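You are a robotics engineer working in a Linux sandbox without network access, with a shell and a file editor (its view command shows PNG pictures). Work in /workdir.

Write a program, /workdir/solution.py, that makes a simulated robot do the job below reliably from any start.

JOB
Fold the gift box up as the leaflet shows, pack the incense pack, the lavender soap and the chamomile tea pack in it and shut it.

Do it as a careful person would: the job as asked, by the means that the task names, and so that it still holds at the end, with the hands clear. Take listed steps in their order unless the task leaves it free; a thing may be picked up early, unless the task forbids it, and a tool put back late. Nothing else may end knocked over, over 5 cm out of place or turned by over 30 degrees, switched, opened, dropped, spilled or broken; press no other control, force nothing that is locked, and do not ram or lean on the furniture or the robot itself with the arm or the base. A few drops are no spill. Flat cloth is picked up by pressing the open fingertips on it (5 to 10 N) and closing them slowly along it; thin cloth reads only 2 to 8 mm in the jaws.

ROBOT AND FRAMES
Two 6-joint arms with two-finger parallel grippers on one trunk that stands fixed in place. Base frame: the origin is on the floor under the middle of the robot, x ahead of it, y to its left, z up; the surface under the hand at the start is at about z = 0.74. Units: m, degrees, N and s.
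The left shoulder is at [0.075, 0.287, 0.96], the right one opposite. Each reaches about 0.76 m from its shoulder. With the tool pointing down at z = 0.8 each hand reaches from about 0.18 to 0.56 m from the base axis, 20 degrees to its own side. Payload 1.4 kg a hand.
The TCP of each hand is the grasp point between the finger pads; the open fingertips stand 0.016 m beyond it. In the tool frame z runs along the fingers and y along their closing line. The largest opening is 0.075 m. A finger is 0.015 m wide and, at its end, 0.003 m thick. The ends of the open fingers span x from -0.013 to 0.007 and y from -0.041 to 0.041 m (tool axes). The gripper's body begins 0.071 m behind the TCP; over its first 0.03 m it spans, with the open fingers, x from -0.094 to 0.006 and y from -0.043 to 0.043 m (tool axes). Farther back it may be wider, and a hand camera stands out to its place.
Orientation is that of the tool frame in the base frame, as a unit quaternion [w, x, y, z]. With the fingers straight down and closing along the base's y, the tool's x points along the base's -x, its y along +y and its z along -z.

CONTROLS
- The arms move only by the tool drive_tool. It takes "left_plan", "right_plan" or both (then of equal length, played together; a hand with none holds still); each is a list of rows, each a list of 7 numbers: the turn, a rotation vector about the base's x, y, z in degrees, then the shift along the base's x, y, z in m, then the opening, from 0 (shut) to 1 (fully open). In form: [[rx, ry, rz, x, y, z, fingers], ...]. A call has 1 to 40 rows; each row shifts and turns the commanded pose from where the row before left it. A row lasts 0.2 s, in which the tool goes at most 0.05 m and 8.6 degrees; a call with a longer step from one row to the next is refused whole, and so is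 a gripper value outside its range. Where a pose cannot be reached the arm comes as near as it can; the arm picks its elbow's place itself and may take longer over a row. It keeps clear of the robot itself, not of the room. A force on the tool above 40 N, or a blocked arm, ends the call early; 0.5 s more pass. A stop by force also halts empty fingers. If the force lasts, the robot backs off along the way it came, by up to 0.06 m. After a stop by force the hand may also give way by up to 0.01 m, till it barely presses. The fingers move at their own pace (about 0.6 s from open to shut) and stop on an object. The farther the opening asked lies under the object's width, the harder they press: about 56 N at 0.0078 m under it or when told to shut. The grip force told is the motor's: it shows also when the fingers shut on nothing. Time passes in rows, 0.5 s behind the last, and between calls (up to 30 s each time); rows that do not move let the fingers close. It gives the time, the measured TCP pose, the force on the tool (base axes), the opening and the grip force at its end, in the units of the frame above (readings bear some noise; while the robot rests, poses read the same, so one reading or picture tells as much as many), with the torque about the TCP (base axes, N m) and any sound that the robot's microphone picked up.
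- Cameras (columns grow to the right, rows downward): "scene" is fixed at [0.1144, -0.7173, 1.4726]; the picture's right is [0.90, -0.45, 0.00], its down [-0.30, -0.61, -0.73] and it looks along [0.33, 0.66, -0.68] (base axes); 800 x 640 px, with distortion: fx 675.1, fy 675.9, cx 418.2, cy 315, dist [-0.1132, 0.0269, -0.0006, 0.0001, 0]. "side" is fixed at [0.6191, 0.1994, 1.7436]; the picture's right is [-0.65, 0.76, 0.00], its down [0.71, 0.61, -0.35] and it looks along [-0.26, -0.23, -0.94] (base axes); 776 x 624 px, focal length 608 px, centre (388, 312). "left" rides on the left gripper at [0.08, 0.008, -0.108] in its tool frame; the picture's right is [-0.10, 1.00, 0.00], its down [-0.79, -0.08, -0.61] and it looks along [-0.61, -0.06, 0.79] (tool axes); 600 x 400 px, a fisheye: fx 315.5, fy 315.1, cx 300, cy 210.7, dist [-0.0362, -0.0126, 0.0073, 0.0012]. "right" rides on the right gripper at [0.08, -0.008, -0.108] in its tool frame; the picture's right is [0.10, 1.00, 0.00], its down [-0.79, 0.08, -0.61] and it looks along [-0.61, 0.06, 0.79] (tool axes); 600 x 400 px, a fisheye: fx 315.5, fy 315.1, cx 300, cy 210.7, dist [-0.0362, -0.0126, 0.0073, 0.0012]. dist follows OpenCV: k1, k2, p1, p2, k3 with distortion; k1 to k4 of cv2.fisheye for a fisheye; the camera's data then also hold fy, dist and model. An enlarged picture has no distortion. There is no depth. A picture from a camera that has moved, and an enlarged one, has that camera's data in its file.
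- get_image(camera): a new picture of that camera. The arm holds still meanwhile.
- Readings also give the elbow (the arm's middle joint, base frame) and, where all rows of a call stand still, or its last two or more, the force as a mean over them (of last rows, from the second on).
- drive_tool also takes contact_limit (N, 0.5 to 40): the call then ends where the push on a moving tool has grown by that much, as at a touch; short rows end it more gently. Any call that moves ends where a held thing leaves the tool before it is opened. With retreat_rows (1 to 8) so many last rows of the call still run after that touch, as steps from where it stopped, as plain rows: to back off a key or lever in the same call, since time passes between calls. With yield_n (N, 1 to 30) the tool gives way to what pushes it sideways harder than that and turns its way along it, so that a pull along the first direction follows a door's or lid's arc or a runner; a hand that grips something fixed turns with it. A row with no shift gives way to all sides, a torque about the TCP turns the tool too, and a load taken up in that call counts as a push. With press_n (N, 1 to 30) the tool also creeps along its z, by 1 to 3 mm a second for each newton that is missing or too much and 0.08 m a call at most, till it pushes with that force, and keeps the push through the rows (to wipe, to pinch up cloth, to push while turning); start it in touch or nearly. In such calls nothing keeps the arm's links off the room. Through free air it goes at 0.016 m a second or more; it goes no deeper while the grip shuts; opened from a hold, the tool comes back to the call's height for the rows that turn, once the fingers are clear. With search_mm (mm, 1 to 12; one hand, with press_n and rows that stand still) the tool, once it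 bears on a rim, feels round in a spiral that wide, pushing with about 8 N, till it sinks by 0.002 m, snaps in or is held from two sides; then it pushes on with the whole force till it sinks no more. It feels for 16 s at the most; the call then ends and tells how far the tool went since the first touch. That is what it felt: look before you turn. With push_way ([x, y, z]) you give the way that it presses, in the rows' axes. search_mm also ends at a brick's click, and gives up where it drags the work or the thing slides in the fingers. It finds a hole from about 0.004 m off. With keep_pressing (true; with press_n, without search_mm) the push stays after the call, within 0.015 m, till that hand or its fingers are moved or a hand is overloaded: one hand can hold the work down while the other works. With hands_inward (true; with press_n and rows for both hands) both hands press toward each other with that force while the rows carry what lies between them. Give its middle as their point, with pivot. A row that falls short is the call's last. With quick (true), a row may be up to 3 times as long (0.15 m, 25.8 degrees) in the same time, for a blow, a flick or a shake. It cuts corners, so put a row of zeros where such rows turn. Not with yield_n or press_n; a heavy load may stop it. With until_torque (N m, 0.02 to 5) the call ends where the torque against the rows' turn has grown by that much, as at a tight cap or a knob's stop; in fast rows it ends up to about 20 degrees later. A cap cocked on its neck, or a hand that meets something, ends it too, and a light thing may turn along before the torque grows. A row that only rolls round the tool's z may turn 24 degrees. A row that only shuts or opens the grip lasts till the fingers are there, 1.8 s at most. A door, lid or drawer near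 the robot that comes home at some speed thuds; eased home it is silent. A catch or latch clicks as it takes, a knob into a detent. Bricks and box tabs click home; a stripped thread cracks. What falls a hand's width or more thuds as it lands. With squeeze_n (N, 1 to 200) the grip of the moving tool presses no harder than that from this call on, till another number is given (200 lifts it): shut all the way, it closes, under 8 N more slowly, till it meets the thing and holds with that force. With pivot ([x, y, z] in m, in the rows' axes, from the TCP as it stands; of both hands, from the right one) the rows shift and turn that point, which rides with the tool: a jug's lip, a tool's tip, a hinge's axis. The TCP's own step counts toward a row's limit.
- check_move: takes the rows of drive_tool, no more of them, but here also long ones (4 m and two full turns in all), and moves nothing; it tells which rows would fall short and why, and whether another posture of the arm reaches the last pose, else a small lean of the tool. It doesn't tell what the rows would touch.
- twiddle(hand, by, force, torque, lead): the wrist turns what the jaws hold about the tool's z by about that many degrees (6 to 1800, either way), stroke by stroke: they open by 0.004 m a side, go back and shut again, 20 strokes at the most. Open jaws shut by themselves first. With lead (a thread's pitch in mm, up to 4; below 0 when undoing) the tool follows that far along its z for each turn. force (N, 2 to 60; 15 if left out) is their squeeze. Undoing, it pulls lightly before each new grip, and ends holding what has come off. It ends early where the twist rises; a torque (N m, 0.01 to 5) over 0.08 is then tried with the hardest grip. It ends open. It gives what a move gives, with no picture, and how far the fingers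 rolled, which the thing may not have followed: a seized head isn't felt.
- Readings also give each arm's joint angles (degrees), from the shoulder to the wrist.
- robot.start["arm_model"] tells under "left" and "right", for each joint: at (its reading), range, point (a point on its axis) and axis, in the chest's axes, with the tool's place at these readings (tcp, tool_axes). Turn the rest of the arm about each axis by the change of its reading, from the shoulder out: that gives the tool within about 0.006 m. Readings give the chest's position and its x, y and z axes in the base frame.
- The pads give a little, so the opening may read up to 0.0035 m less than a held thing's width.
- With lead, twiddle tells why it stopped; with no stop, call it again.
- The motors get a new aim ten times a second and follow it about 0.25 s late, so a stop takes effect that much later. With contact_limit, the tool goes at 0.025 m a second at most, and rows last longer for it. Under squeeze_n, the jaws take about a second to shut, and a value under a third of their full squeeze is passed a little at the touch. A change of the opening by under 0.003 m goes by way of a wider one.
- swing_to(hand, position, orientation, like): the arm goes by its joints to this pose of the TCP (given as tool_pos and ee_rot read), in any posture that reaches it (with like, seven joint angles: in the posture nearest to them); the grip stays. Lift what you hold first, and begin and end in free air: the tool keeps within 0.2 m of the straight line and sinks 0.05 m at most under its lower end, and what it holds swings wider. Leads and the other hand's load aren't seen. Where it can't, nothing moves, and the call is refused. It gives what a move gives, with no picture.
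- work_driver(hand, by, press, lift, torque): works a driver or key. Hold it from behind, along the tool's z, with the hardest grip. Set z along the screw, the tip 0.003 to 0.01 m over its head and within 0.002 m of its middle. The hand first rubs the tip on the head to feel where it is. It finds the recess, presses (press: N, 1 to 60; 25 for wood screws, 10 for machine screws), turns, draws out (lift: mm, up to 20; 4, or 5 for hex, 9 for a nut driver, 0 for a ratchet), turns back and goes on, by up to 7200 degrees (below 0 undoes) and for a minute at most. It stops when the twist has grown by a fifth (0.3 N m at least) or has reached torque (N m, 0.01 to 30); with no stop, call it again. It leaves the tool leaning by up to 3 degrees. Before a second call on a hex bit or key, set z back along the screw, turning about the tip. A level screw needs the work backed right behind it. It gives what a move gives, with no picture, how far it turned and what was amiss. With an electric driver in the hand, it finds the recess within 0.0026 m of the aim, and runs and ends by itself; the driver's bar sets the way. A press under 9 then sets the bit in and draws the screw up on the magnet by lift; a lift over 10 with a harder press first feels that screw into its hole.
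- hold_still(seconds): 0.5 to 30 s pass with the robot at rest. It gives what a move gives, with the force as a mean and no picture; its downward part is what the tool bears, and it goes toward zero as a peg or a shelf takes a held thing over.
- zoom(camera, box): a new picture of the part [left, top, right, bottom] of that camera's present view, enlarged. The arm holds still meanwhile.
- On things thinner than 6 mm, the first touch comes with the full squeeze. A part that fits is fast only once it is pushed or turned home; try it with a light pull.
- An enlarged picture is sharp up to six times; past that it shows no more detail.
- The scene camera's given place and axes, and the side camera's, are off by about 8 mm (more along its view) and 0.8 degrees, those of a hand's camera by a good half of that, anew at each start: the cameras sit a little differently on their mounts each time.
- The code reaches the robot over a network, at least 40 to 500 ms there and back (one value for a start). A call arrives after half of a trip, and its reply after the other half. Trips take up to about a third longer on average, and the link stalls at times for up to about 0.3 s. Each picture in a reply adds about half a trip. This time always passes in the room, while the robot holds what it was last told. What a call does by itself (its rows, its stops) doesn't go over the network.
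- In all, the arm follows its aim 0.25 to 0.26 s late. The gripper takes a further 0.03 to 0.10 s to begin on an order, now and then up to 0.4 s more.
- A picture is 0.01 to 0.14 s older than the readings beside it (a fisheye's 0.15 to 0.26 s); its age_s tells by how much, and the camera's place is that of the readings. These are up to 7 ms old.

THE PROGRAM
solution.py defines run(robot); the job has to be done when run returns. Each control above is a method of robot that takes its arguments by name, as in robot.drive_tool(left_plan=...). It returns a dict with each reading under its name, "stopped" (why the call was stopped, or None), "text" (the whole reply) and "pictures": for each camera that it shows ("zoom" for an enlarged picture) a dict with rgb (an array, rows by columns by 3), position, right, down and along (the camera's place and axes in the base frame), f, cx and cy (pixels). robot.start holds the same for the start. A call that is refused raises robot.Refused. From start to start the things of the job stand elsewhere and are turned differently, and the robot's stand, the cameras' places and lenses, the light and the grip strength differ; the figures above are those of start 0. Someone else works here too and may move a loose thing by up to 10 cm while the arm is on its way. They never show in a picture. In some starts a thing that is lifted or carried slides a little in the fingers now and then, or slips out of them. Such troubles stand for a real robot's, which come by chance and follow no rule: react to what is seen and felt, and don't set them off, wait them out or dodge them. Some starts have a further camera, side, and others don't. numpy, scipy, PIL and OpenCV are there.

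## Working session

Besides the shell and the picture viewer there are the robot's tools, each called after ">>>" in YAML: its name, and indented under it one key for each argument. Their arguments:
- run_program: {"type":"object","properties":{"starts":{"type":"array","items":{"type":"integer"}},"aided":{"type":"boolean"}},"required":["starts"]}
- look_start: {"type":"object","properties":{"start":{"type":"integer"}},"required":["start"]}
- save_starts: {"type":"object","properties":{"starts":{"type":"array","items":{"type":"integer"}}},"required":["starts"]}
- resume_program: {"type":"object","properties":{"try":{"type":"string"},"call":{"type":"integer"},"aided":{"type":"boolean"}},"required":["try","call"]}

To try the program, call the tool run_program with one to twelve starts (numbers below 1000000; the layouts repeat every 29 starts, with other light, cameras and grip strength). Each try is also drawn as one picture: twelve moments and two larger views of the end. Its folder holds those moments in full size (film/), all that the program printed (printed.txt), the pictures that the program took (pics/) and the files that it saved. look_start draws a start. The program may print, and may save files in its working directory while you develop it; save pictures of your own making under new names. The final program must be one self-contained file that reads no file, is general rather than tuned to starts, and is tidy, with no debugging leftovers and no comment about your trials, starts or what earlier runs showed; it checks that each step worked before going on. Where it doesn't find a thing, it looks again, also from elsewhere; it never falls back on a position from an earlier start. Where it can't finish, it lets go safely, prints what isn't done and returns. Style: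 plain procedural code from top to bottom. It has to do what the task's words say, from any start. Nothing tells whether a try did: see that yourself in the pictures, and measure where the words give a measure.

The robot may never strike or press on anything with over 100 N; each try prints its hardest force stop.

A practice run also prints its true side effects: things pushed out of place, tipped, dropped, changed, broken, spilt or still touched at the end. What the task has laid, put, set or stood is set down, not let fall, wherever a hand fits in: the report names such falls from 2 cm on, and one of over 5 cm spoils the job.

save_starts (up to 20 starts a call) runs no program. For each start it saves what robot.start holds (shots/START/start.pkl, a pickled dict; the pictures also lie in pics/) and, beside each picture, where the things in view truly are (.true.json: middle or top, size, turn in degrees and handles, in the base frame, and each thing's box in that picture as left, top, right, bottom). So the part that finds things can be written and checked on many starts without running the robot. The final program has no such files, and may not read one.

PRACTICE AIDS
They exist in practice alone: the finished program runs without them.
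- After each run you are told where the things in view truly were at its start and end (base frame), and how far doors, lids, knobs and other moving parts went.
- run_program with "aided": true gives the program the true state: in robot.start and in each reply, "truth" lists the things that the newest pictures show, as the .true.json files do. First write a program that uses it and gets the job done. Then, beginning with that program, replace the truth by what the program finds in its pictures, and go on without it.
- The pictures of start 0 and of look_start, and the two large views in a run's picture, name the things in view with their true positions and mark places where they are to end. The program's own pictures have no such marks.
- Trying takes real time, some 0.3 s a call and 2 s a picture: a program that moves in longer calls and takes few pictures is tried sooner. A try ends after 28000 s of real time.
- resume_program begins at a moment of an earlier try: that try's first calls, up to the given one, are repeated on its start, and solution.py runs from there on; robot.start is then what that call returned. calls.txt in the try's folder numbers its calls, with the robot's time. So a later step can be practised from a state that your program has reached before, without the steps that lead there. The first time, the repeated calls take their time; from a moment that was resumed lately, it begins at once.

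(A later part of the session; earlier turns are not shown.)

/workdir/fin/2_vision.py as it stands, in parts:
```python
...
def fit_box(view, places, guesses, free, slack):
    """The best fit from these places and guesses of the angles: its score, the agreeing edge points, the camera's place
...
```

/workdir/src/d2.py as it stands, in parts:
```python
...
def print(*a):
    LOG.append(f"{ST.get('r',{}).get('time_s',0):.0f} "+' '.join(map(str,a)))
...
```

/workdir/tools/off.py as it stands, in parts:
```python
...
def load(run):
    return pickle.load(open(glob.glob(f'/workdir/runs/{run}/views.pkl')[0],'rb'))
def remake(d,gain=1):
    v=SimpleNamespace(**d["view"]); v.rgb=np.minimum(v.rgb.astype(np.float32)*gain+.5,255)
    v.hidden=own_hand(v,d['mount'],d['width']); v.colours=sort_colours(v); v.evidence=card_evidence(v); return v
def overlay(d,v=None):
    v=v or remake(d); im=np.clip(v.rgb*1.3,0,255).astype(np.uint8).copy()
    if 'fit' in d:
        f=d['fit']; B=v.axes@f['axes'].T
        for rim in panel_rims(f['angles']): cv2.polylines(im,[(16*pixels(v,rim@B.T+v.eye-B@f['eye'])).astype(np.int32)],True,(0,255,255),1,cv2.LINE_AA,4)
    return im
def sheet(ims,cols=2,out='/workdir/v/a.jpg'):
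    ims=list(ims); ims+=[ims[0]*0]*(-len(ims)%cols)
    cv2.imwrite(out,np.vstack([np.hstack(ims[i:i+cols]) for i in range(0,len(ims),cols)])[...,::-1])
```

```bash
cd /workdir && awk '/near side up 0/{f=1} f' runs/071_start46/log.txt | cut -c1-190 | head -120
```

```text
361 == fold the near side up 0
369 look#39 r n80 b0.01 d -13,-11,0 t -1,0,-2 est 372,-111,-3 true 378,-94,0
375 look#40 r n71 b0.01 d 0,0,0 t 0,0,0 est 378,-94,0 true 378,-94,0
381 down r w42.3 tip -118,-154,1 e -1,0,3 F -2,-1,7 | 
385 look#41 r n70 b0.01 d 0,0,0 t 0,0,0 est 378,-94,0 true 378,-94,0
391 down r w42.3 tip -114,-140,1 e -1,0,2 F -1,-1,6 | 
391 height 0.0
393 jaws r w33.1 tip -116,-140,1 e -2,0,2 F -2,0,6 | 
400 look#42 l n91 b0.02 d 23,31,-4 t 1,1,0 side+84(90) side-46(51) est 378,-94,0 true 371,-91,2
400 >> left (row 2: the arm would meet the robot's body; short by 0.004 m and 0.0 degrees)
403 >> left (row 1: the arm would meet the robot's body; short by 0.021 m and 4.0 degrees)
404 >> left (row 1: the arm would meet the robot's body; short by 0.02 m and 4.0 degrees)
405 >> left (row 1: the arm would meet the robot's body; short by 0.021 m and 4.0 degrees)
406 !! the arm cannot follow its path
406 == fold the near side up 1
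407 jaws r w48.6 tip -111,-142,34 e -3,-2,19 F 2,-1,7 | side-28 ear--2 front-3
407 >> left (row 1: the arm would meet the robot's body; short by 0.011 m and 0.0 degrees)
415 >> right(row 2: joint 4 at its end (1 is at the shoulder); short by 0.005 m and 0.0 degrees)
416 >> right(row 1: joint 4 at its end (1 is at the shoulder); short by 0.024 m and 0.0 degrees)
417 >> right(row 1: joint 4 at its end (1 is at the shoulder); short by 0.024 m and 1.0 degrees)
418 >> right(row 1: joint 4 at its end (1 is at the shoulder); short by 0.023 m and 1.0 degrees)
440 find_box [751, 753] est 365,-74,6 true 369,-87,6
449 look#47 r n155 b0.01 d -2,18,2 t 0,0,0 est 365,-74,6 true 369,-87,6
459 look#48 l n130 b0.00 d 6,13,1 t -1,1,2 est 369,-92,6 true 369,-87,6
465 look#49 r n105 b0.01 d -4,-16,-3 t 0,2,-2 est 357,-106,4 true 369,-87,6
465 drag [14.2  5.2] -5 [('l', '-93,303,0', 47, '-3,0,-9')]
472   s0 l w0.0 tip -95,303,-3 e -2,0,0 F 1,-1,1 | ear--0 front-1
474   s1 l w0.0 tip -47,315,-4 e -5,1,0 F -1,-1,1 | 
475   s2 -42,314,0 l w0.0 tip -43,313,-4 e -5,1,0 F -1,0,1 | 
483 look#50 l n101 b0.01 d 13,11,0 t 0,2,1 est 371,-100,-1 true 377,-91,0
487 look#51 r n106 b0.01 d -11,-3,-2 t 1,-1,0 est 355,-111,-2 true 377,-91,0
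487 drag [15.8 11.8] 1 [('l', '-144,230,0', 90, '-3,0,-9'), ('r', '-104,-165,0', 90, '-3,0,-9')]
494   s0 l w0.0 tip -145,231,-5 e -1,0,-1 F 0,0,1 | 
494   s0 r w0.4 tip -99,-165,0 e 4,0,3 F 0,1,4 | 
496   s1 l w0.0 tip -122,240,-5 e -2,0,-2 F -1,1,0 | 
496   s1 r w0.4 tip -91,-161,1 e -16,-6,4 F -2,-2,3 | 
497   s2 -120,240,0 l w0.0 tip -121,239,-5 e -3,0,-2 F -1,1,0 | 
497   s2 -73,-155,0 r w0.4 tip -68,-154,1 e -8,-4,4 F 2,-1,2 | 
504 look#52 l n110 b0.01 d 11,7,0 t 0,1,0 est 371,-100,-1 true 384,-88,1
511 look#53 r n98 b0.01 d 0,0,-2 t 0,0,1 est 361,-107,-1 true 384,-88,1
511 drag [9.6 7.2] 0 [('l', '-93,303,0', 47, '-3,0,-9')]
518   s0 l w0.0 tip -92,303,-3 e 1,0,0 F 0,0,3 | 
519   s1 l w0.0 tip -84,311,-4 e -14,1,-1 F -3,0,3 | 
521   s2 -69,311,0 l w0.0 tip -67,313,-4 e -9,3,0 F -3,1,3 | 
528 look#54 l n107 b0.01 d 9,9,0 t 0,0,0 est 371,-100,-1 true 384,-89,1
536 look#55 l n73 b0.02 d 5,17,-2 t 2,1,-1 side+84(90) side-45(28) est 361,-109,-1 true 384,-89,1
541 >> left (row 8: the arm would meet the robot's body; short by 0.009 m and 0.0 degrees)
544 >> left (row 1: the arm would meet the robot's body; short by 0.007 m and 1.0 degrees)
546 look#56 l n73 b0.02 d 2,-1,0 t 1,-1,0 side+84(90) side-46(28) est 361,-109,-1 true 384,-89,1
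546 >> left (row 1: the arm would meet the robot's body; short by 0.012 m and 1.0 degrees)
548 >> left (row 1: the arm would meet the robot's body; short by 0.013 m and 1.0 degrees)
549 >> left (row 1: the arm would meet the robot's body; short by 0.009 m and 0.0 degrees)
550 >> left (row 1: the arm would meet the robot's body; short by 0.02 m and 0.0 degrees)
551 >> left (row 1: the arm would meet the robot's body; short by 0.021 m and 0.0 degrees)
552 >> left (row 1: the arm would meet the robot's body; short by 0.02 m and 0.0 degrees)
553 !! the arm cannot follow its path
553 == fold the near side up 2
581 find_box [1061, 1057] est 378,-88,0 true 384,-89,1
591 look#61 r n149 b0.01 d -6,7,2 t 0,0,-1 est 378,-88,0 true 384,-89,1
601 look#62 l n98 b0.01 d 13,14,1 t -1,3,2 est 384,-94,1 true 384,-89,1
608 look#63 r n100 b0.02 d -12,-17,-2 t 0,3,-2 est 363,-109,-1 true 384,-89,1
608 drag [7.6 9. ] 0 [('l', '-15,300,0', 151, '1,-1,-10'), ('r', '-15,-160,0', -149, '1,1,-10')]
613   s0 l w0.0 tip -14,301,2 e 1,1,7 F -2,0,7 | 
613   s0 r w0.0 tip -10,-161,1 e 5,-1,5 F 0,0,7 | 
614   s1 l w0.0 tip -10,310,2 e -7,-10,7 F -4,-2,6 | 
614   s1 r w0.0 tip -7,-156,1 e -9,-14,6 F -2,-3,7 | 
616   s2 -2,321,0 l w0.0 tip -4,318,1 e -7,-11,6 F -3,-1,7 | 
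616   s2 4,-141,0 r w0.0 tip -1,-148,1 e -12,-18,6 F -3,-3,7 | 
621 look#64 l n108 b0.01 d 0,-1,1 t 0,1,0 est 371,-100,-1 true 393,-79,1
629 look#65 l n70 b0.02 d 5,14,-2 t 2,1,-1 side+84(90) side-46(28) est 370,-99,-1 true 393,-79,1
638 look#66 l n67 b0.02 d 1,3,0 t 0,0,0 side+84(90) side-46(28) est 370,-99,-1 true 393,-79,1
640 STOP stopped in row 4 (left hand): the force on the tool passed its limit at 40 
640 >> left (row 3: the arm would meet the robot's body; short by 0.004 m and 0.0 degrees)
642 !! the arm met something
642 == fold the near side up 3
670 find_box [683, 684] est 389,-64,1 true 393,-79,1
680 look#71 r n156 b0.01 d -3,21,2 t 0,0,1 est 389,-64,1 true 393,-79,1
690 look#72 l n101 b0.01 d 10,10,1 t -1,2,2 est 394,-85,1 true 393,-79,1
699 look#73 l n75 b0.02 d 9,14,-3 t 3,2,-1 side+84(90) side-45(28) est 375,-97,-2 true 393,-79,1
707 look#74 l n75 b0.02 d 1,2,0 t 0,0,0 side+84(90) side-46(28) est 375,-97,-2 true 393,-79,1
710 >> left (row 3: the arm would meet the robot's body; short by 0.006 m and 0.0 degrees)
711 >> left (row 1: the arm would meet the robot's body; short by 0.007 m and 0.0 degrees)
714 STOP stopped in row 1 (left hand): the force on the tool passed its limit at 40 
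717 jaws l w0.0 tip -113,39,18 e -1,-1,2 F -4,6,9 | side-21
717 !! the fingers missed the side
717 == let go 0
726 END 379 calls {'side-': 21, 'wing-': 0, 'ear-': 0, 'lid': 0, 'flap': 0, 'front': 0, 'top': 0, 'rear-': 1, 'back': 0, 'inner': 0, 'wing+': 0, 'ear+': -28, 'rear+': -28, 'side+': 90}
```

```bash
cd /workdir && awk '/shut the lid 0/{f=1} f' runs/071_start66/log.txt | cut -c1-190; for s in 45 74; do echo; grep -B7 -A6 STOP runs/071_start$s/log.txt | cut -c1-170; done; echo; grep -B9 -A3 'come down' runs/071_start71/log.txt | cut -c1-170
```

```text
953 == shut the lid 0
957 look#77 r n147 b0.01 d -15,-6,0 t 1,0,-1 est 364,-43,10 true 375,-30,11
963 look#78 l n222 b0.00 d 1,0,-2 t 1,0,2 back31(30) lid13(14) est 376,-34,11 true 375,-30,11
969 jaws r w8.9 tip 2,-77,33 e 2,1,-3 F 0,0,0 | 
982 60 l w0.2 tip -2,-11,117 e -2,1,8 F -1,2,0 | lid56 back90
984 65 l w0.2 tip -1,-16,113 e -1,2,15 F -2,5,6 | lid58 flap76
985 70 l w0.2 tip 0,-23,101 e 0,0,11 F -1,2,2 | lid66 flap100
987 75 l w0.2 tip 0,-24,95 e 0,1,15 F -2,5,6 | lid72 back88
989 82 l w0.2 tip 0,-25,91 e 0,4,24 F -4,10,12 | lid76 flap97 back85
990 87 l w0.2 tip 1,-27,90 e 1,3,33 F -3,11,14 | 
994 out l w0.2 tip 5,-37,70 e 5,-7,22 F 0,2,4 | lid88 flap90 back87
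996 press l w0.2 tip 5,-37,69 e 5,-7,21 F 0,1,5 | 
1015 look#79 l n239 b0.01 d -9,15,-1 t 1,-1,4 back91(87) lid85(89) est 376,-34,11 true 384,-46,9
1021 END 494 calls {'wing-': 88, 'lid': 89, 'flap': 89, 'ear-': 90, 'rear-': 89, 'side-': 89, 'back': 87, 'front': 90, 'top': 81, 'inner': 98, 'wing+': 88, 'ear+': 90, 'rear+': 89, 'side+': 

332 down r w43.3 tip 114,-140,2 e 0,-4,10 F 0,0,5 | 
332 height 2.42
340 look#35 r n72 b0.01 d 0,2,0 t 0,0,0 est 338,-90,15 true 339,-91,15
347 down r w43.2 tip 116,-141,0 e 1,-3,7 F 0,0,2 | 
347 height 0.09
349 jaws r w32.4 tip 117,-141,0 e 2,-3,6 F 0,0,3 | 
357 look#36 l n110 b0.02 d 4,-1,0 t 0,0,-2 side-0(0) side+48(52) est 338,-90,15 true 336,-94,17
363 STOP stopped in row 2 (right hand): the held thing left the tool; the commanded 
366 jaws l w2.1 tip 99,43,24 e -9,2,6 F 0,0,3 | side+64
368 jaws r w40.8 tip 113,-144,18 e 1,-1,1 F 0,0,0 | 
374 look#37 l n81 b0.00 d 15,-1,-1 t 0,0,-1 side+68(64) est 351,-86,15 true 334,-95,18
393 dwell l w2.5 tip 76,32,18 e 5,-10,12 F 0,2,4 | back2 rear-2 rear+-31 ear+-31 side+149
401 jaws l w40.0 tip 97,42,23 e 4,0,-1 F 0,-1,0 | back-0 rear+-15 ear+-15 side+89
404 look#38 l n118 b0.00 d -7,1,1 t 0,0,1 side-1(0) side+87(89) est 371,-100,-1 true 375,-102,-1
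--
417 look#40 r n80 b0.01 d 0,0,0 t 0,0,0 est 374,-102,-1 true 375,-102,-1
424 down r w42.9 tip -117,-153,0 e 0,0,0 F -1,0,3 | 
431 look#41 r n83 b0.00 d 0,-1,0 t 0,0,0 est 374,-102,-1 true 375,-102,-1
438 down r w42.9 tip -113,-139,0 e -1,0,0 F -1,-1,4 | 
438 height 0.14
440 jaws r w33.4 tip -113,-139,0 e 0,0,1 F 0,-1,4 | 
449 look#42 l n87 b0.02 d -8,-10,0 t 0,0,1 side+87(88) side-48(50) est 374,-102,-1 true 380,-100,-2
453 STOP stopped in row 3 (right hand): the held thing left the tool; the commanded 
457 jaws l w2.2 tip -105,39,29 e 12,-3,8 F 0,1,2 | side-73
458 jaws r w41.0 tip -116,-147,30 e -1,-2,1 F -1,-1,2 | 
464 look#43 l n42 b0.04 d -7,-1,0 t 0,0,-1 side-77(73) est 357,-102,-1 true 377,-100,-1
483 dwell l w2.2 tip -66,36,21 e 2,-6,11 F -1,2,4 | rear--29 side-148 ear--28
491 jaws l w39.9 tip -96,40,32 e -3,-2,3 F 0,1,2 | rear--14 side-88 ear--13
494 look#44 l n86 b0.02 d 4,3,0 t 0,0,0 side+87(88) side-85(88) est 381,-105,11 true 375,-113,10
--
728 low r w27.8 tip 11,-68,3 e 11,8,8 F 0,1,8 | front90 side-90 top97 ear-90 inner59 ear+90
738 jaws r w8.3 tip 10,-75,5 e 10,3,2 F -1,0,3 | top71 inner109
739 jaws r w13.8 tip 9,-77,5 e 8,1,2 F 0,0,1 | 
743 jaws r w8.4 tip 2,-77,9 e 2,1,-6 F 1,0,-1 | 
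745 jaws r w9.2 tip 2,-77,9 e 2,1,-6 F 1,0,0 | 
745 >> heard: click, click
748 stroke r w9.3 tip 2,-77,6 e 2,1,20 F -4,0,14 | top80 inner100
748 STOP stopped in row 2 (right hand): the force on the tool passed its limit at 40
751 jaws r w9.5 tip 3,-77,4 e 3,1,18 F 2,1,13 | 
753 jaws r w13.2 tip 3,-79,4 e 3,-1,18 F -1,0,12 | 
758 == raise the back wall 0
763 look#53 r n184 b0.00 d -5,12,1 t 0,-1,0 est 387,-118,12 true 392,-127,13
772 jaws r w8.9 tip 2,-78,13 e 2,0,-3 F 0,0,0 | 
796 look#54 l n172 b0.00 d 8,2,2 t 0,0,-2 back15(17) lid0(2) est 388,-118,7 true 385,-117,9

253 look#33 r n77 b0.01 d 0,0,1 t 0,0,0 est 339,-90,15 true 340,-91,15
258 down r w42.6 tip 120,-154,0 e 1,1,6 F -1,0,3 | 
263 look#34 r n74 b0.01 d -1,-1,0 t 0,0,0 est 339,-90,15 true 340,-91,15
268 down r w42.7 tip 114,-140,1 e 1,0,9 F -2,0,3 | 
268 height 0.45
270 jaws r w33.3 tip 117,-140,1 e 3,0,9 F 0,0,4 | 
277 look#35 l n113 b0.01 d 2,0,0 t 1,0,-2 side-0(0) side+49(53) est 339,-90,15 true 339,-93,17
281 STOP stopped in row 2 (right hand): the held thing left the tool; the commanded 
284 jaws l w2.2 tip 104,41,25 e -4,0,9 F -1,2,3 | side+65
286 jaws r w41.5 tip 123,-145,27 e 1,-1,0 F 1,-1,-1 | 
290 look#36 l n78 b0.00 d 10,0,-1 t 0,1,1 side+68(66) est 350,-87,15 true 340,-92,17
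308 dwell l w2.1 tip 75,34,17 e 5,-7,11 F 0,1,3 | ear+-36 rear+-36 back2 side-2 side+150
314 jaws l w40.0 tip 97,41,27 e 4,-1,2 F -2,1,1 | ear+-17 rear+-18 back-0 side+89
317 look#37 l n121 b0.00 d -6,-1,0 t 0,0,1 side-0(1) side+86(89) est 371,-100,-1 true 375,-100,-2
--
329 look#39 r n80 b0.01 d 0,-1,0 t 0,0,0 est 373,-100,-1 true 375,-100,-2
334 down r w42.4 tip -118,-154,0 e 0,0,1 F -2,0,6 | 
339 look#40 r n79 b0.01 d -1,0,0 t 0,0,0 est 373,-100,-1 true 375,-100,-2
344 down r w42.4 tip -113,-140,0 e -1,1,0 F -2,0,5 | 
344 height 0.29
346 jaws r w33.3 tip -112,-139,0 e 0,1,0 F -1,0,3 | 
353 look#41 l n84 b0.01 d -9,-5,0 t -1,0,1 side+86(89) side-49(50) est 373,-100,-1 true 380,-100,-3
356 STOP stopped in row 3 (right hand): the held thing left the tool; the commanded 
359 jaws l w2.0 tip -103,36,29 e 12,-5,7 F 2,0,1 | ear--13 side-72
360 jaws r w41.6 tip -111,-144,23 e -1,0,1 F 0,0,1 | front-2 ear--2
365 look#42 l n57 b0.02 d -7,0,-1 t 1,0,0 side-76(73) est 357,-100,-1 true 377,-106,-3
383 dwell l w2.1 tip -64,36,20 e 4,-5,11 F 0,1,4 | ear--28 back2 side-148 rear--28
389 jaws l w40.1 tip -96,44,28 e -4,2,-1 F 0,0,0 | ear--13 back0 side-88 rear--13
392 look#43 l n82 b0.02 d 4,-2,1 t -1,0,0 side+86(88) side-84(88) est 381,-105,11 true 373,-106,11
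--
593 low r w30.0 tip 5,-68,3 e 4,8,9 F -4,0,5 | front90 top97 inner58 ear-90 ear+90
600 jaws r w8.8 tip 4,-75,6 e 4,3,3 F 0,0,2 | top70 inner110
601 jaws r w13.4 tip 3,-75,6 e 3,3,3 F 0,-1,2 | inner107
604 jaws r w8.2 tip -3,-77,13 e -3,1,-2 F 0,0,0 | inner110
606 jaws r w8.9 tip -4,-77,13 e -4,1,-2 F 1,0,0 | 
606 >> heard: click, click
608 stroke r w9.0 tip -4,-77,10 e -4,2,22 F -5,0,16 | top80 inner100
608 STOP stopped in row 2 (right hand): the force on the tool passed its limit at 40
610 jaws r w9.0 tip -2,-77,5 e -2,1,17 F -2,0,12 | 
612 jaws r w13.1 tip -1,-78,5 e -1,0,17 F -2,0,12 | 
616 == raise the back wall 0
621 look#52 r n172 b0.00 d -4,9,-1 t 0,-1,0 est 370,-112,9 true 373,-119,9
628 jaws r w9.1 tip 1,-77,15 e 1,1,-1 F 0,1,0 | 
649 look#53 l n185 b0.00 d 5,2,1 t 0,0,-2 back16(18) lid0(0) est 388,-118,7 true 387,-117,8

162 item#24 near incense q0.76 at 335,400,750,20 inbox -41,374,10 err -5,4,0,1
167 == clear the lavender soap out of the way 0
173 item#25 near lavende q0.84 at 325,-290,749,54 inbox -247,-284,9 err 3,-1,-1,0
177 item#26 near lavende q0.92 at 324,-289,749,53 inbox -248,-283,9 err 2,0,-1,-1
181 lowered r w75.0 tip -247,-284,4 e 1,2,2 F 0,1,1 | 
185 jaws r w45.8 tip -248,-284,3 e -1,2,1 F 0,0,0 | 
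195 STOP stopped in row 2 (left hand): the held thing left the tool; the commanded p
198   further r w0.1 tip -266,-435,20 e 5,-9,18 F -4,2,17 | 
198 lowered r w0.1 tip -266,-435,20 e 5,-9,18 F -4,2,17 | 
198 !! it has come down on something
198 == clear the lavender soap out of the way 1
222 find_box [929, 929] est 477,55,16 true 481,50,17
222 item#30 survey incense q0.79 at 335,403,750,199 inbox -39,374,10 err -5,7,0,0
```

```bash
cd /workdir && cat tools/ofs.sh; sed -n 1,200p tools/dry2.py | cut -c1-220 | head -90
```

```text
#!/bin/bash
# tools/ofs.sh ONLY UNTIL offsets...
cd /workdir; export ONLY="$1" UNTIL="$2"; shift 2
for o in "$@"; do echo "($o)"; done | xargs -P2 -I{} sh -c 'echo "{}" $(OFS="{}" python3 tools/dry2.py 0 2>&1 | grep -v "^start\|calls\|The gift" | cut -c24-)'
# dry run of fin/ : python3 tools/dry2.py START [skip]   (skip = leave out the folding steps)
import sys,pickle,json,glob,inspect
sys.path.insert(0,'/workdir/tools')
import col
from col import np,Rot,aik,placed,dist,PLATE,SG
s=int(sys.argv[1]); d=pickle.load(open(f'/workdir/shots/{s}/start.pkl','rb')); SKIP='skip' in sys.argv; ATT='retry' in sys.argv
T={}
for f in glob.glob(f'/workdir/shots/{s}/pics/*.true.json')+glob.glob(f'/workdir/shots/{s+29}/pics/*.true.json'):
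    for t in json.load(open(f))['things']: T.setdefault(t['name'],t)
ns={}; exec(''.join(l for f in sorted(glob.glob('/workdir/fin/[1-6]*.py')) for l in open(f) if not l.rstrip().endswith('#D')),ns)
link,box,arms,items,NS=ns['link'],ns['box'],ns['arms'],ns['items'],ns['SimpleNamespace']
def where(): return '/'.join(f'{f.function}:{f.lineno-OFF.get(f.function,0)}' if i<0 else f.function for i,f in enumerate(inspect.stack()[::-1]) if f.filename=='<string>' and f.function not in('run','carry_out','drive','
OFF={}; import os; OFS=eval(os.environ.get('OFS','None')); WORST={}
def stack(): return {f.function:f.frame.f_locals for f in inspect.stack(0)}
TRUE={n:[np.array(T[n]['centre'])*1000,T[n]['yaw']] for n in ns['ITEMS'] if n in T}
import os
for n,v in eval(os.environ.get('MOVE','{}')).items(): TRUE[[k for k in TRUE if k.startswith(n)][0]]=[np.array([*v[:2],750.]),v[2]]
def boxparts():
    out=[]
    for n,(R,t) in ns['panel_frames'](box.angles).items():
        if n and n!='floor':
            P=np.array([(*p,z) for p in ns['PANELS'][n][3] for z in(-1.4,1.4)])
            out.append((col.Part(((P@R.T+t)@box.axes.T+box.origin)*[1,link.mirror,1]/1000,n),np.zeros(3),np.eye(3)))
    return out
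class Fake:
    class Refused(Exception): pass
    start=d; n=0; rows=0
    def __init__(s):
        s.P={h:[np.array(d[h+'_tool_pos']),Rot.from_quat(np.array(d[h+'_ee_rot'])[[1,2,3,0]]).as_matrix(),1.] for h in SG}; s.w={h:75 for h in SG}
    def reply(s):
        r=dict(d); r['text']='time_s'; r['stopped']=None
        for h,(p,R,g) in s.P.items():
            r[h+'_tool_pos']=list(p); r[h+'_ee_rot']=list(Rot.from_matrix(R).as_quat()[[3,0,1,2]]); r[h+'_grip_width']=s.w[h]/1000
        return r
    def drive_tool(s,**kw):
        s.n+=1; n=len(kw.get('left_plan',kw.get('right_plan'))); wa=(1,);wp=(1,);wj=(999,);wt=(1,); wb=(1,); s.rows+=n+3; S=stack()
        for i in range(n):
            A={}
            for h in SG:
                P=s.P[h]
                if h+'_plan' in kw:
                    r=kw[h+'_plan'][i]; assert np.linalg.norm(r[:3])<=8.6 and np.linalg.norm(r[3:6])<=.05 and 0<=r[6]<=1,r
                    P[0]=P[0]+r[3:6]; P[1]=Rot.from_rotvec(np.radians(r[:3])).as_matrix()@P[1]
                    if r[6]>0: s.w[h]=r[6]*75
                    elif P[2]>0: s.w[h]=0 if 'jaws' not in S else 32 if 'pinch_ear' in S else ns['ITEMS'][S['pick_up']['name']][1] if 'pick_up' in S else 8.7 if S.keys()&{'roll_front_wall','stroke_inner_wall','seat_tabs'
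                    P[2]=r[6]
                p=P[0].copy(); low=min((p+P[1]@[x,y*s.w[h]/75,.016])[2] for x in(.0065,-.0055) for y in(.0375,-.0375)); p[2]+=max(0,.74-low)
                q,m=aik(h,p,P[1]); wj=min(wj,(round(m),h,i,q.round().astype(int).tolist())); A[h]=placed(h,q,s.w[h]/1000,2)
                wp=min(wp,dist(A[h],PLATE)+(h,i))
                wt=min(wt,min(((a.V@R.T+p)[:,2].min()-.74,a.name,h,i) for a,p,R in A[h] if a.name[0]!='f' or a.name[-1] in'23'))
            wa=min(wa,dist(A['left'],A['right'])+(i,))
            if S.keys()&{'pack','travel','let_go','survey'} and hasattr(box,'angles') and len(box.angles)>3:
                if i==0: BP=boxparts()
                for h in SG:
                    if h+'_plan' in kw:
                        L=list(A[h])
                        if 'pack' in S and s.P[h][2]==0 and S.keys()&{'carry_in','put_aside'}:
                            g=S['pack']['grasp']; it=items[S['pack']['name']]; M=ns['reflection']()
                            Q=(ns['cuboid'](ns['ITEMS'][S['pack']['name']],it.centre,it.yaw)-g.p)@g.R*[1,link.mirror,1]/1000
                            L.append((col.Part(Q,'item'),s.P[h][0],s.P[h][1]))
                        wb=min(wb,dist(L,BP)+(h,i))
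        msg=''
        if wj[0]<3: msg+=f' joints {wj}'
        if wa[0]<.015: msg+=f' arms {wa[0]*1000:.0f} {wa[1:]}'
        if wp[0]<.015: msg+=f' plate {wp[0]*1000:.0f} {wp[1:]}'
        if wt[0]<.005: msg+=f' table {wt[0]*1000:.0f} {wt[1:]}'
        if wb[0]<(.004 if 'put_down' in S else .015): msg+=f' box {wb[0]*1000:.0f} {wb[1:]}'
        if OFS:
            k=S['carry_out']['title'] if 'carry_out' in S else ''; w=WORST.setdefault(k,[(999,),(999,),(999,)]); wh=where().replace('/ask','')
            w[:]=min(w[0],(wj[0],wj[1][0],wh[-22:])),min(w[1],(round(wp[0]*1000),wh[-22:])),min(w[2],(round(wa[0]*1000),))
        elif msg: print(' ',s.n,f'/{n}',where(),msg)
        return s.reply()
    def __getattr__(s,k):
        def f(**kw):
            s.n+=1; return s.reply()
        return f
def check(c,msg):
    if not c and (stack().keys()&{'shoving_way','parking_place'} or 'well' in msg or 'no way' in msg or 'reach' in msg or 'slide' in msg): print('  CHECK',where(),msg); raise ns['Mishap'](msg)
def mir(n):
    c,y=TRUE[n]; return NS(centre=c*[1,link.mirror,1],yaw=y*link.mirror,quality=1)
def find_box(views,yaws,*a):
    if 'find_blank' in stack():
        b=T['gift box']; ns['place_box'](b['centre'][0]*1000,b['centre'][1]*1000*link.mirror,b['yaw'] if link.mirror>0 else 180-b['yaw'])
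def look(hand,free=None,*a,**k):
    S=stack()
    for n in free or {}: box.angles.setdefault(n,0)
    if 'look_at_front' in S: box.angles.setdefault('front',0)
_pd=ns['put_down']
def put_down(hand,name,pose):
    _pd(hand,name,pose); p=ns['to_base'](pose); c=ns['tip_of'](p); c[2]=750
```

```bash
cd /workdir && for r in runs/068_* runs/069_* runs/071_*; do echo -n "${r:5} "; grep -E ' (out|press) l' $r/log.txt | awk '{printf "%s %s e%s F%s; ",$2,$6,$8,$10}'; grep 'look#' $r/log.txt | tail -1 | grep -o 'back.*) '; done; for r in runs/069_* runs/071_*; do echo -n "${r:5} "; grep -B2 -A4 ' stroke r' $r/log.txt | grep -v '==' | sed -E 's/^[0-9]+ //; s/ w[0-9.]+ tip -?[0-9]+,-?[0-9]+,/ z/; s/ e -?[0-9]+,-?[0-9]+,/ e/; s/ F -?[0-9]+,-?[0-9]+,/ F/; s/look.*//; s/ r z/ z/;s/>> heard: //' | cut -c1-50 | tr '\n' ';' | tr -d '|'; echo; done
```

```text
068_start14 out 6,-37,65 e6,-8,17 F1,1,3; press 6,-40,52 e6,-6,15 F0,2,4; back94(88) lid83(95) 
068_start15 out -1,-35,59 e-1,-5,11 F1,0,3; press -1,-36,46 e-1,-2,9 F-1,3,3; back93(88) lid84(94) 
068_start16 out -1,-31,59 e-1,-2,11 F-1,1,2; press -1,-35,47 e-1,-1,10 F-1,3,4; back90(88) lid86(95) 
068_start17 out 5,-41,69 e5,-11,22 F-1,2,5; press 4,-44,57 e4,-10,20 F-1,2,6; back93(88) lid84(95) 
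068_start18 out 4,-32,60 e4,-3,13 F0,0,3; press 4,-35,48 e4,-1,11 F-2,3,3; back93(88) lid84(94) 
068_start19 out 6,-29,56 e5,0,9 F0,1,3; press 5,-32,45 e5,2,8 F-2,3,3; back93(87) lid84(94) 
068_start2 out 5,-36,59 e5,-6,12 F0,0,3; press 5,-38,45 e5,-4,8 F-1,1,2; back89(87) lid92(93) 
068_start6 out 4,-37,63 e4,-7,16 F1,2,3; press 3,-37,48 e3,-3,11 F-2,3,3; back90(88) lid86(95) 
069_start29 069_start30 069_start32 out 4,-34,57 e4,-4,10 F0,0,3; press 5,-39,51 e5,-4,14 F-2,2,4; back92(88) lid85(95) 
069_start33 out -1,-37,65 e-1,-7,17 F-2,2,2; press 0,-41,54 e0,-6,17 F-2,3,6; back94(88) lid83(95) 
069_start34 out 9,-35,66 e9,-5,18 F-1,2,3; press 8,-37,49 e8,-3,12 F-1,2,4; back92(88) lid84(94) 
069_start36 out 3,-39,66 e3,-9,19 F-1,2,5; press 3,-41,53 e3,-7,16 F-2,3,6; back91(88) lid85(95) 
069_start37 out 7,-39,64 e7,-9,16 F1,-1,3; press 6,-42,56 e6,-7,19 F-1,3,6; back94(88) lid84(95) 
069_start38 out 2,-31,58 e2,-1,10 F-1,1,3; press 2,-35,47 e2,0,10 F-2,3,4; back94(88) lid83(95) 
069_start39 out 5,-37,61 e5,-8,14 F-1,0,4; press 4,-41,50 e4,-6,13 F-1,3,4; back92(88) lid84(94) 
069_start40 out 0,-29,60 e0,0,13 F1,2,3; press -1,-33,49 e-1,1,12 F-2,3,4; back92(88) lid85(94) 
069_start41 out 11,-36,69 e10,-7,21 F0,2,6; press 10,-39,52 e9,-5,15 F-1,2,4; back95(88) lid83(95) 
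069_start42 out 2,-33,62 e2,-4,15 F0,1,4; press 3,-38,52 e2,-4,15 F-1,3,5; back92(88) lid85(95) 
071_start121 out 4,-35,60 e4,-5,13 F0,2,3; press 3,-38,48 e4,-4,11 F-1,3,4; back93(88) lid84(95) 
071_start29 out 0,-34,59 e0,-4,11 F0,0,3; press 0,-37,46 e0,-2,9 F0,1,3; back92(88) lid84(95) 
071_start30 out 3,-32,58 e3,-3,11 F0,0,2; press 3,-35,47 e3,-1,10 F0,3,2; back93(88) lid84(95) 
071_start31 out 4,-33,57 e4,-4,9 F0,1,2; press 4,-36,45 e4,-2,8 F0,1,2; back93(87) lid84(93) 
071_start35 out 2,-35,60 e2,-6,13 F-1,2,3; press 3,-39,49 e3,-5,12 F-2,2,5; back89(88) lid86(95) 
071_start43 out 2,-35,63 e2,-5,16 F0,0,3; press 2,-38,52 e2,-4,15 F-2,3,4; back92(88) lid85(95) 
071_start45 out 4,-34,59 e4,-5,12 F1,0,3; press 4,-37,46 e4,-3,9 F-1,3,2; back90(88) lid86(95) 
071_start46 071_start48 out 4,-34,60 e4,-5,13 F-1,2,2; press 4,-36,47 e4,-2,9 F-1,2,3; back91(88) lid85(95) 
071_start66 out 5,-37,70 e5,-7,22 F0,2,4; press 5,-37,69 e5,-7,21 F0,1,5; back91(87) lid85(89) 
071_start71 out 6,-38,64 e6,-9,17 F0,1,4; press 5,-41,52 e5,-6,15 F-1,3,5; back93(88) lid84(95) 
071_start74 out 5,-35,58 e5,-5,11 F0,0,3; press 5,-37,48 e5,-3,10 F-1,2,2; back90(88) lid86(95) 
069_start29 
069_start30 
069_start32 jaws z12 e-3 F0  ;click, click;stroke z8 e22 F16  top80 inner100;jaws z4 e18 F12  ;jaws z5 e19 F1  ;;
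069_start33 jaws z14 e-1 F0  ;click, click;stroke z11 e27 F14  ;jaws z8 e23 F12  inner99;jaws z9 e25 F1  ;;
069_start34 jaws z10 e-5 F1  ;click, click;stroke z5 e17 F14  inner100 top80;jaws z5 e17 F13  ;jaws z4 e17 F14  ;;
069_start36 jaws z11 e-4 F0  ;jaws z12 e-3 F0  ;stroke z9 e25 F13  top79 inner102;click, click;jaws z4 e20 F11  top81 inner100;jaws z5 e21 F1  ;
069_start37 jaws z13 e-2 F0  ;click, click;stroke z10 e25 F15  top80 inner100;jaws z6 e21 F12  ;jaws z6 e21 F11  ;;
069_start38 jaws z12 e-3 F0  inner111;jaws z12 e-3 F0  ;stroke z9 e23 F12  ;jaws z9 e23 F11  top72 inner108;jaws z8 e23 F12  top74 inner105;;click, click;
069_start39 jaws z13 e-2 F0  top78;click, click;stroke z10 e26 F14  top80 inner100;jaws z6 e21 F12  ;jaws z6 e21 F11  ;;
069_start40 jaws z13 e-2 F0  ;click, click;stroke z8 e22 F13  top80 inner100;jaws z2 e17 F11  ;jaws z2 e17 F10  ;;
069_start41 jaws z12 e-3 F-1  inner108;jaws z12 e-3 F-2  ;stroke z4 e20 F12  front90 top74;jaws z4 e20 F12  ;jaws z6 e22 F0  inner104;;click, click;
069_start42 jaws z14 e-1 F-1  ;click, click;stroke z9 e24 F13  inner100 top80;jaws z4 e19 F10  ;jaws z5 e20 F0  inner98;;
071_start121 
071_start29 jaws z12 e-3 F0  top81 inner100;jaws z13 e-2 F1  ;stroke z11 e25 F13  ;jaws z5 e19 F10  ;jaws z4 e18 F10  inner98;;
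071_start30 jaws z13 e-2 F0  ;click, click;stroke z6 e18 F12  top81 inner100;jaws z5 e18 F12  ;jaws z5 e18 F12  ;;
071_start31 jaws z12 e-3 F0  ;click, click;stroke z8 e19 F13  top81 inner100;jaws z6 e18 F14  ;jaws z6 e18 F12  ;;
071_start35 jaws z13 e-1 F1  ;click, click;stroke z9 e22 F16  top80 inner100;jaws z4 e17 F10  ;jaws z5 e18 F0  inner98;;
071_start43 jaws z15 e0 F0  ;click, click;stroke z10 e25 F16  top80 inner100;jaws z5 e19 F11  ;jaws z6 e20 F1  inner98;;
071_start45 jaws z9 e-6 F0  ;click, click;stroke z6 e20 F14  top80 inner100;STOP stopped in row 2 (right hand): the force on t;jaws z4 e18 F13  ;jaws z4 e18 F12  ;
071_start46 
071_start48 jaws z13 e-2 F0  ;click, click;stroke z11 e23 F14  top80 inner100;jaws z7 e19 F11  ;jaws z7 e19 F12  inner98;;
071_start66 jaws z10 e-5 F0  top80;jaws z10 e-5 F0  ;stroke z5 e21 F14  ;jaws z3 e20 F12  ;jaws z3 e20 F13  ;;
071_start71 jaws z13 e-2 F0  top72 inner108;click, click;stroke z9 e24 F15  top80 inner101;jaws z5 e20 F12  ;jaws z6 e21 F1  inner99;;
071_start74 jaws z13 e-2 F0  ;click, click;stroke z10 e22 F16  top80 inner100;STOP stopped in row 2 (right hand): the force on t;jaws z5 e17 F12  ;jaws z5 e17 F12  ;
```

```bash
cd /workdir && sed -n 90,130p tools/dry2.py | cut -c1-260; grep -n 'PLATE' tools/col.py | cut -c1-250; tools/ofs.sh "near side" "fold the ears" 0,0,0 -16,-25,0 -10,-10,0 15,0,0 0,20,0 15,20,0 25,35,0 0,0,-6 0,0,6 | cut -c1-330; for r in runs/06[389]_* runs/071_*; do awk '/near side up 0/{f=1} /ears in 0/{f=0} f' $r/log.txt | grep -E 'look.* l .*side\+.*side-(4|5)' | head -1 | awk -v r=${r:5} '{printf "%s d %s est %s true %s\n",r,$7,$13,$15}'; done | column -c 200; grep -c "robot's body" runs/06[389]_*/log.txt runs/071_*/log.txt | grep -v ':0'
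```

```text
    _pd(hand,name,pose); p=ns['to_base'](pose); c=ns['tip_of'](p); c[2]=750
    TRUE[name]=[c*[1,link.mirror,1],ns['heading'](np.cross(p.R[:,1],[0,0,-1]))*link.mirror]; OFS or print('  put',name[:7],hand,c.round(),round(TRUE[name][1]))
_sh=ns['shove']
def shove(name):
    _sh(name); h=min(SG,key=lambda h:np.linalg.norm(items[name].centre-ns['shoulder'](h))); a,b=ns['shoving_way'](name,h); w=ns['unit'](b.p-a.p)*60; print('  shove',name[:7],a.p.round(),a.R[:,2].round(2),w.round()); TRUE[name][0]=TRUE[name][0]+w*[1,link.mirror
ns['shove']=shove
_wi=ns['way_in']
def way_in(hand,name,grasp):
    import time; t=time.time(); w=_wi(hand,name,grasp); OFS or print('  way',name[:4],hand,grasp.p[:2].round(),'tilt',round(np.degrees(np.arccos(-grasp.R[2,2]))),w and (len(w),' '.join(str(round(ns['tip_of'](p)[2])) for p in w[::2]),int(max(p.p[0] for p in w[l
ns['way_in']=way_in
ns.update(check=check,find_box=find_box,look=look,picture=lambda h:NS(colours={k:np.ones((2,2),np.float32) for k in ns['COLOURS']},hidden=np.zeros((2,2))),pixels=lambda v,P:np.zeros((len(P),2)),
  spot_item=lambda v,n,give=0:mir(n),calibrate_mount=lambda v,m,w:m,put_down=put_down)
_co=ns['carry_out']
def carry_out(title,step,*a):
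    if SKIP and step.__name__ not in('find_blank','park','pack','fold_side','set_box_down') or SKIP and a==(-1,): return True
    if SKIP and step.__name__=='fold_side': ns['drag_box'](341,-91,15,0,'left'); ns['let_go'](); box.angles={**{k+s:88 for k in('side','ear','rear','wing') for s in'+-'},**ns['ROLLED'],'back':23,'lid':16,'flap':73}; ns['place_box'](*ns['PACKING_PLACE']); retur
    if SKIP and step.__name__=='set_box_down': return True
    link.attempt=0
    if os.environ.get('UNTIL','#') in title: sys.exit()
    try:
        if ATT and step.__name__!='find_blank': link.attempt=1; ns['start_afresh'](step)
        step(*a)
    except ns['Mishap'] as e: print('  FAILED',title,e)
    return True
ns['carry_out']=carry_out
if OFS:
    _pb=ns['place_box']; ns['place_box']=lambda x,y,yaw:_pb(x+OFS[0],y+OFS[1],yaw+OFS[2]); ns['drag_box']=lambda x,y,yaw,near,judge=0:ns['place_box'](x,y,yaw)
    ns['park']=lambda n:0; ns['at_packing_place']=lambda n:True
    import atexit; atexit.register(lambda:[print(f'{k[:22]:23}',*v) for k,v in WORST.items() if k[:4]!='find' and (v[0][0]<6 or v[1][0]<18 or v[2][0]<15 or os.environ.get('ONLY','#') in k) and os.environ.get('ONLY','') in k])
f=Fake(); print('start',s); ns['run'](f); print('  calls',f.n,'rows',f.rows)
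37:PLATE=[(Part(box([-150,155],[-400,400],[740,875]),'plate',.03),np.zeros(3),np.eye(3))]
(0,0,0) (8, 'r', 'fold_side') (21, 'fold_side/look_at_side') (51,)
(-16,-25,0) (11, 'r', 'fold_side') (8, 'fold_side/look_at_side') (51,)
(-10,-10,0) (10, 'r', 'fold_side') (13, 'fold_side/nudge') (51,)
(15,0,0) (6, 'r', 'fold_side') (34, 'fold_side/look_at_side') (51,)
(0,20,0) (9, 'r', 'fold_side') (21, 'fold_side/look_at_side') (51,)
(15,20,0) (6, 'r', 'fold_side') (34, 'fold_side/look_at_side') (51,)
(25,35,0) (4, 'r', 'fold_side') (40, 'fold_side/look_at_side') (51,)
(0,0,-6) (12, 'r', 'fold_side') (23, 'fold_side/look_at_side') (51,)
(0,0,6) (5, 'r', 'fold_side') (9, 'fold_side') (51,)
runs/063_start3/log.txt:4
runs/068_start17/log.txt:4
runs/071_start46/log.txt:16bash: column: command not found
```

```bash
cd /workdir && for r in runs/06[389]_* runs/071_*; do awk '/near side up 0/{f=1} /ears in 0/{f=0} f' $r/log.txt | grep -E 'look.* l .*side\+.*side-(4|5)' | head -1 | awk -v r=${r:14} '{split($7,d,","); split($13,e,","); printf "%s:%d,%d,%d ",r,e[1]-d[1],e[2]-d[2],e[3]}'; done; echo; grep -B2 "robot's body" runs/063_start3/log.txt runs/068_start17/log.txt | cut -c1-170;  tools/ofs.sh "side up" "fold the ears" 0,0,0 14,0,-4 14,10,-4 20,5,-4 20,5,-7 | cut -c1-400; tools/ofs.sh "side up" "fold the ears" 0,0,0 | head; sed -i 's/cut -c24-/cut -c1-/' tools/ofs.sh; tools/ofs.sh "side up" "fold the ears" 0,0,0 14,0,-4 20,5,-4
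```

```text
1:379,-100,-1 10:366,-98,0 12:375,-107,1 14:380,-112,1 2:368,-90,-3 3:381,-99,-1 6:372,-106,0 9:373,-106,0 14:380,-109,1 15:367,-101,-1 16:377,-91,-1 17:362,-121,1 18:368,-95,-2 19:373,-96,-2 2:369,-98,-3 6:371,-105,1 32:380,-103,0 33:371,-117,1 34:382,-88,-1 36:369,-103,0 37:370,-123,1 38:370,-99,0 39:369,-101,0 40:379,-110,2 41:375,-115,2 42:381,-109,-1 121:382,-91,-2 29:372,-94,-1 30:382,-93,-2 31:376,-98,-3 35:374,-101,0 43:377,-106,0 45:382,-92,-1 46:355,-125,0 48:372,-94,-1 66:373,-122,0 71:377,-105,-1 74:382,-95,-1 
runs/063_start3/log.txt-415 jaws r w24.1 tip -61,-79,30 e 1,2,1 F 1,0,0 | ear-78
runs/063_start3/log.txt-421 look#50 r n60 b0.01 d 30,-3,-2 t -1,-1,-7 side+86(90) side-83(88) rear--15(-12) est 377,-106,11 true 368,-95,20
runs/063_start3/log.txt:421 >> right(row 4: the arm would meet the robot's body; short by 0.013 m and 0.0 degrees)
runs/063_start3/log.txt:423 >> right(row 1: the arm would meet the robot's body; short by 0.027 m and 1.0 degrees)
runs/063_start3/log.txt:424 >> right(row 1: the arm would meet the robot's body; short by 0.027 m and 1.0 degrees)
runs/063_start3/log.txt:424 >> right(row 1: the arm would meet the robot's body; short by 0.025 m and 1.0 degrees)
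--
runs/068_start17/log.txt-489 jaws r w23.9 tip -61,-80,30 e 1,1,1 F 0,0,0 | side-86 ear-74
runs/068_start17/log.txt-495 look#52 r n29 b0.02 d 37,0,-2 t 3,-2,-8 side+83(90) side-81(86) rear--16(-7) est 378,-101,12 true 368,-62,25
runs/068_start17/log.txt:495 >> right(row 4: the arm would meet the robot's body; short by 0.014 m and 0.0 degrees)
runs/068_start17/log.txt:498 >> right(row 1: the arm would meet the robot's body; short by 0.028 m and 1.0 degrees)
runs/068_start17/log.txt:498 >> right(row 1: the arm would meet the robot's body; short by 0.028 m and 1.0 degrees)
runs/068_start17/log.txt:499 >> right(row 1: the arm would meet the robot's body; short by 0.029 m and 1.0 degrees)
(0,0,0) (11, 'r', 'fold_side') (25, 'fold_side') (55,) (8, 'r', 'fold_side') (21, 'fold_side/look_at_side') (51,)
(14,0,-4) (11, 'r', 'fold_side') (40, 'fold_side') (55,) (9, 'r', 'fold_side') (33, 'fold_side/nudge') (51,)
(14,10,-4) (11, 'r', 'fold_side') (39, 'fold_side') (55,) (9, 'r', 'fold_side') (33, 'fold_side/nudge') (51,)
(20,5,-4) (11, 'r', 'fold_side') (45, 'fold_side') (55,) (8, 'r', 'fold_side') (37, 'fold_side/nudge') (51,)
(20,5,-7) (4, 'l', 'fold_side/look_at_side') (47, 'fold_side') (55,) (10, 'r', 'fold_side') (37, 'fold_side/nudge') (51,)
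(0,0,0) (11, 'r', 'fold_side') (25, 'fold_side') (55,) (8, 'r', 'fold_side') (21, 'fold_side/look_at_side') (51,)
(14,0,-4) fold the far side up (11, 'r', 'fold_side') (40, 'fold_side') (55,) fold the near side up (9, 'r', 'fold_side') (33, 'fold_side/nudge') (51,)
(0,0,0) fold the far side up (11, 'r', 'fold_side') (25, 'fold_side') (55,) fold the near side up (8, 'r', 'fold_side') (21, 'fold_side/look_at_side') (51,)
(20,5,-4) fold the far side up (11, 'r', 'fold_side') (45, 'fold_side') (55,) fold the near side up (8, 'r', 'fold_side') (37, 'fold_side/nudge') (51,)
```

```bash
cd /workdir && cat > w/t41.py <<'E'
exec(open('/workdir/tools/off.py').read())
L=load('071_start46'); ims=[]
for k in (42,47,48,49,50,51,55,61,62,63,65):
    d=L[k]; v=remake(d); out=[]
    for g in (0,15,28,46,65,85):
        f=fit_box(v,[(d['origin'],d['axes'])],[{**d['angles'],'side-':g}],{'side-':6},(15,4)); out.append(f"{f.angles['side-']:.0f}:{f.count}/{f.score:.0f}")
    print(k,d['h'],round(d['true']['side-']),*out)
    if k in (47,49,50,55): ims.append(overlay(d,v))
sheet(ims,2)
E
python3 w/t41.py
```

```text
42 left 51 2:71/314 16:77/323 29:78/328 46:87/339 56:84/335 73:74/318
47 right 28 1:156/464 25:169/479 26:171/481 45:154/462 65:155/454 84:149/439
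48 left 28 6:153/517 25:175/541 28:178/544 30:177/543 37:153/519 93:114/451
49 right 28 -8:144/439 23:158/454 26:161/457 30:147/443 52:90/383 85:120/368
50 left 28 -6:150/522 25:179/553 27:179/553 29:180/554 36:144/517 85:119/463
51 right 28 -7:137/443 25:147/453 27:148/454 39:120/426 56:84/389 67:69/375
55 left 28 1:82/303 16:80/304 20:79/303 45:70/294 60:65/287 82:40/216
61 right 28 0:147/453 25:164/471 26:162/469 32:155/463 65:148/441 85:142/425
62 left 28 -6:152/512 26:180/543 27:180/543 28:180/544 32:165/528 87:121/454
63 right 28 -12:140/417 24:158/436 25:159/437 28:149/426 53:92/366 84:111/340
65 left 28 0:78/300 15:83/307 29:78/303 46:80/305 60:63/286 83:40/216
```

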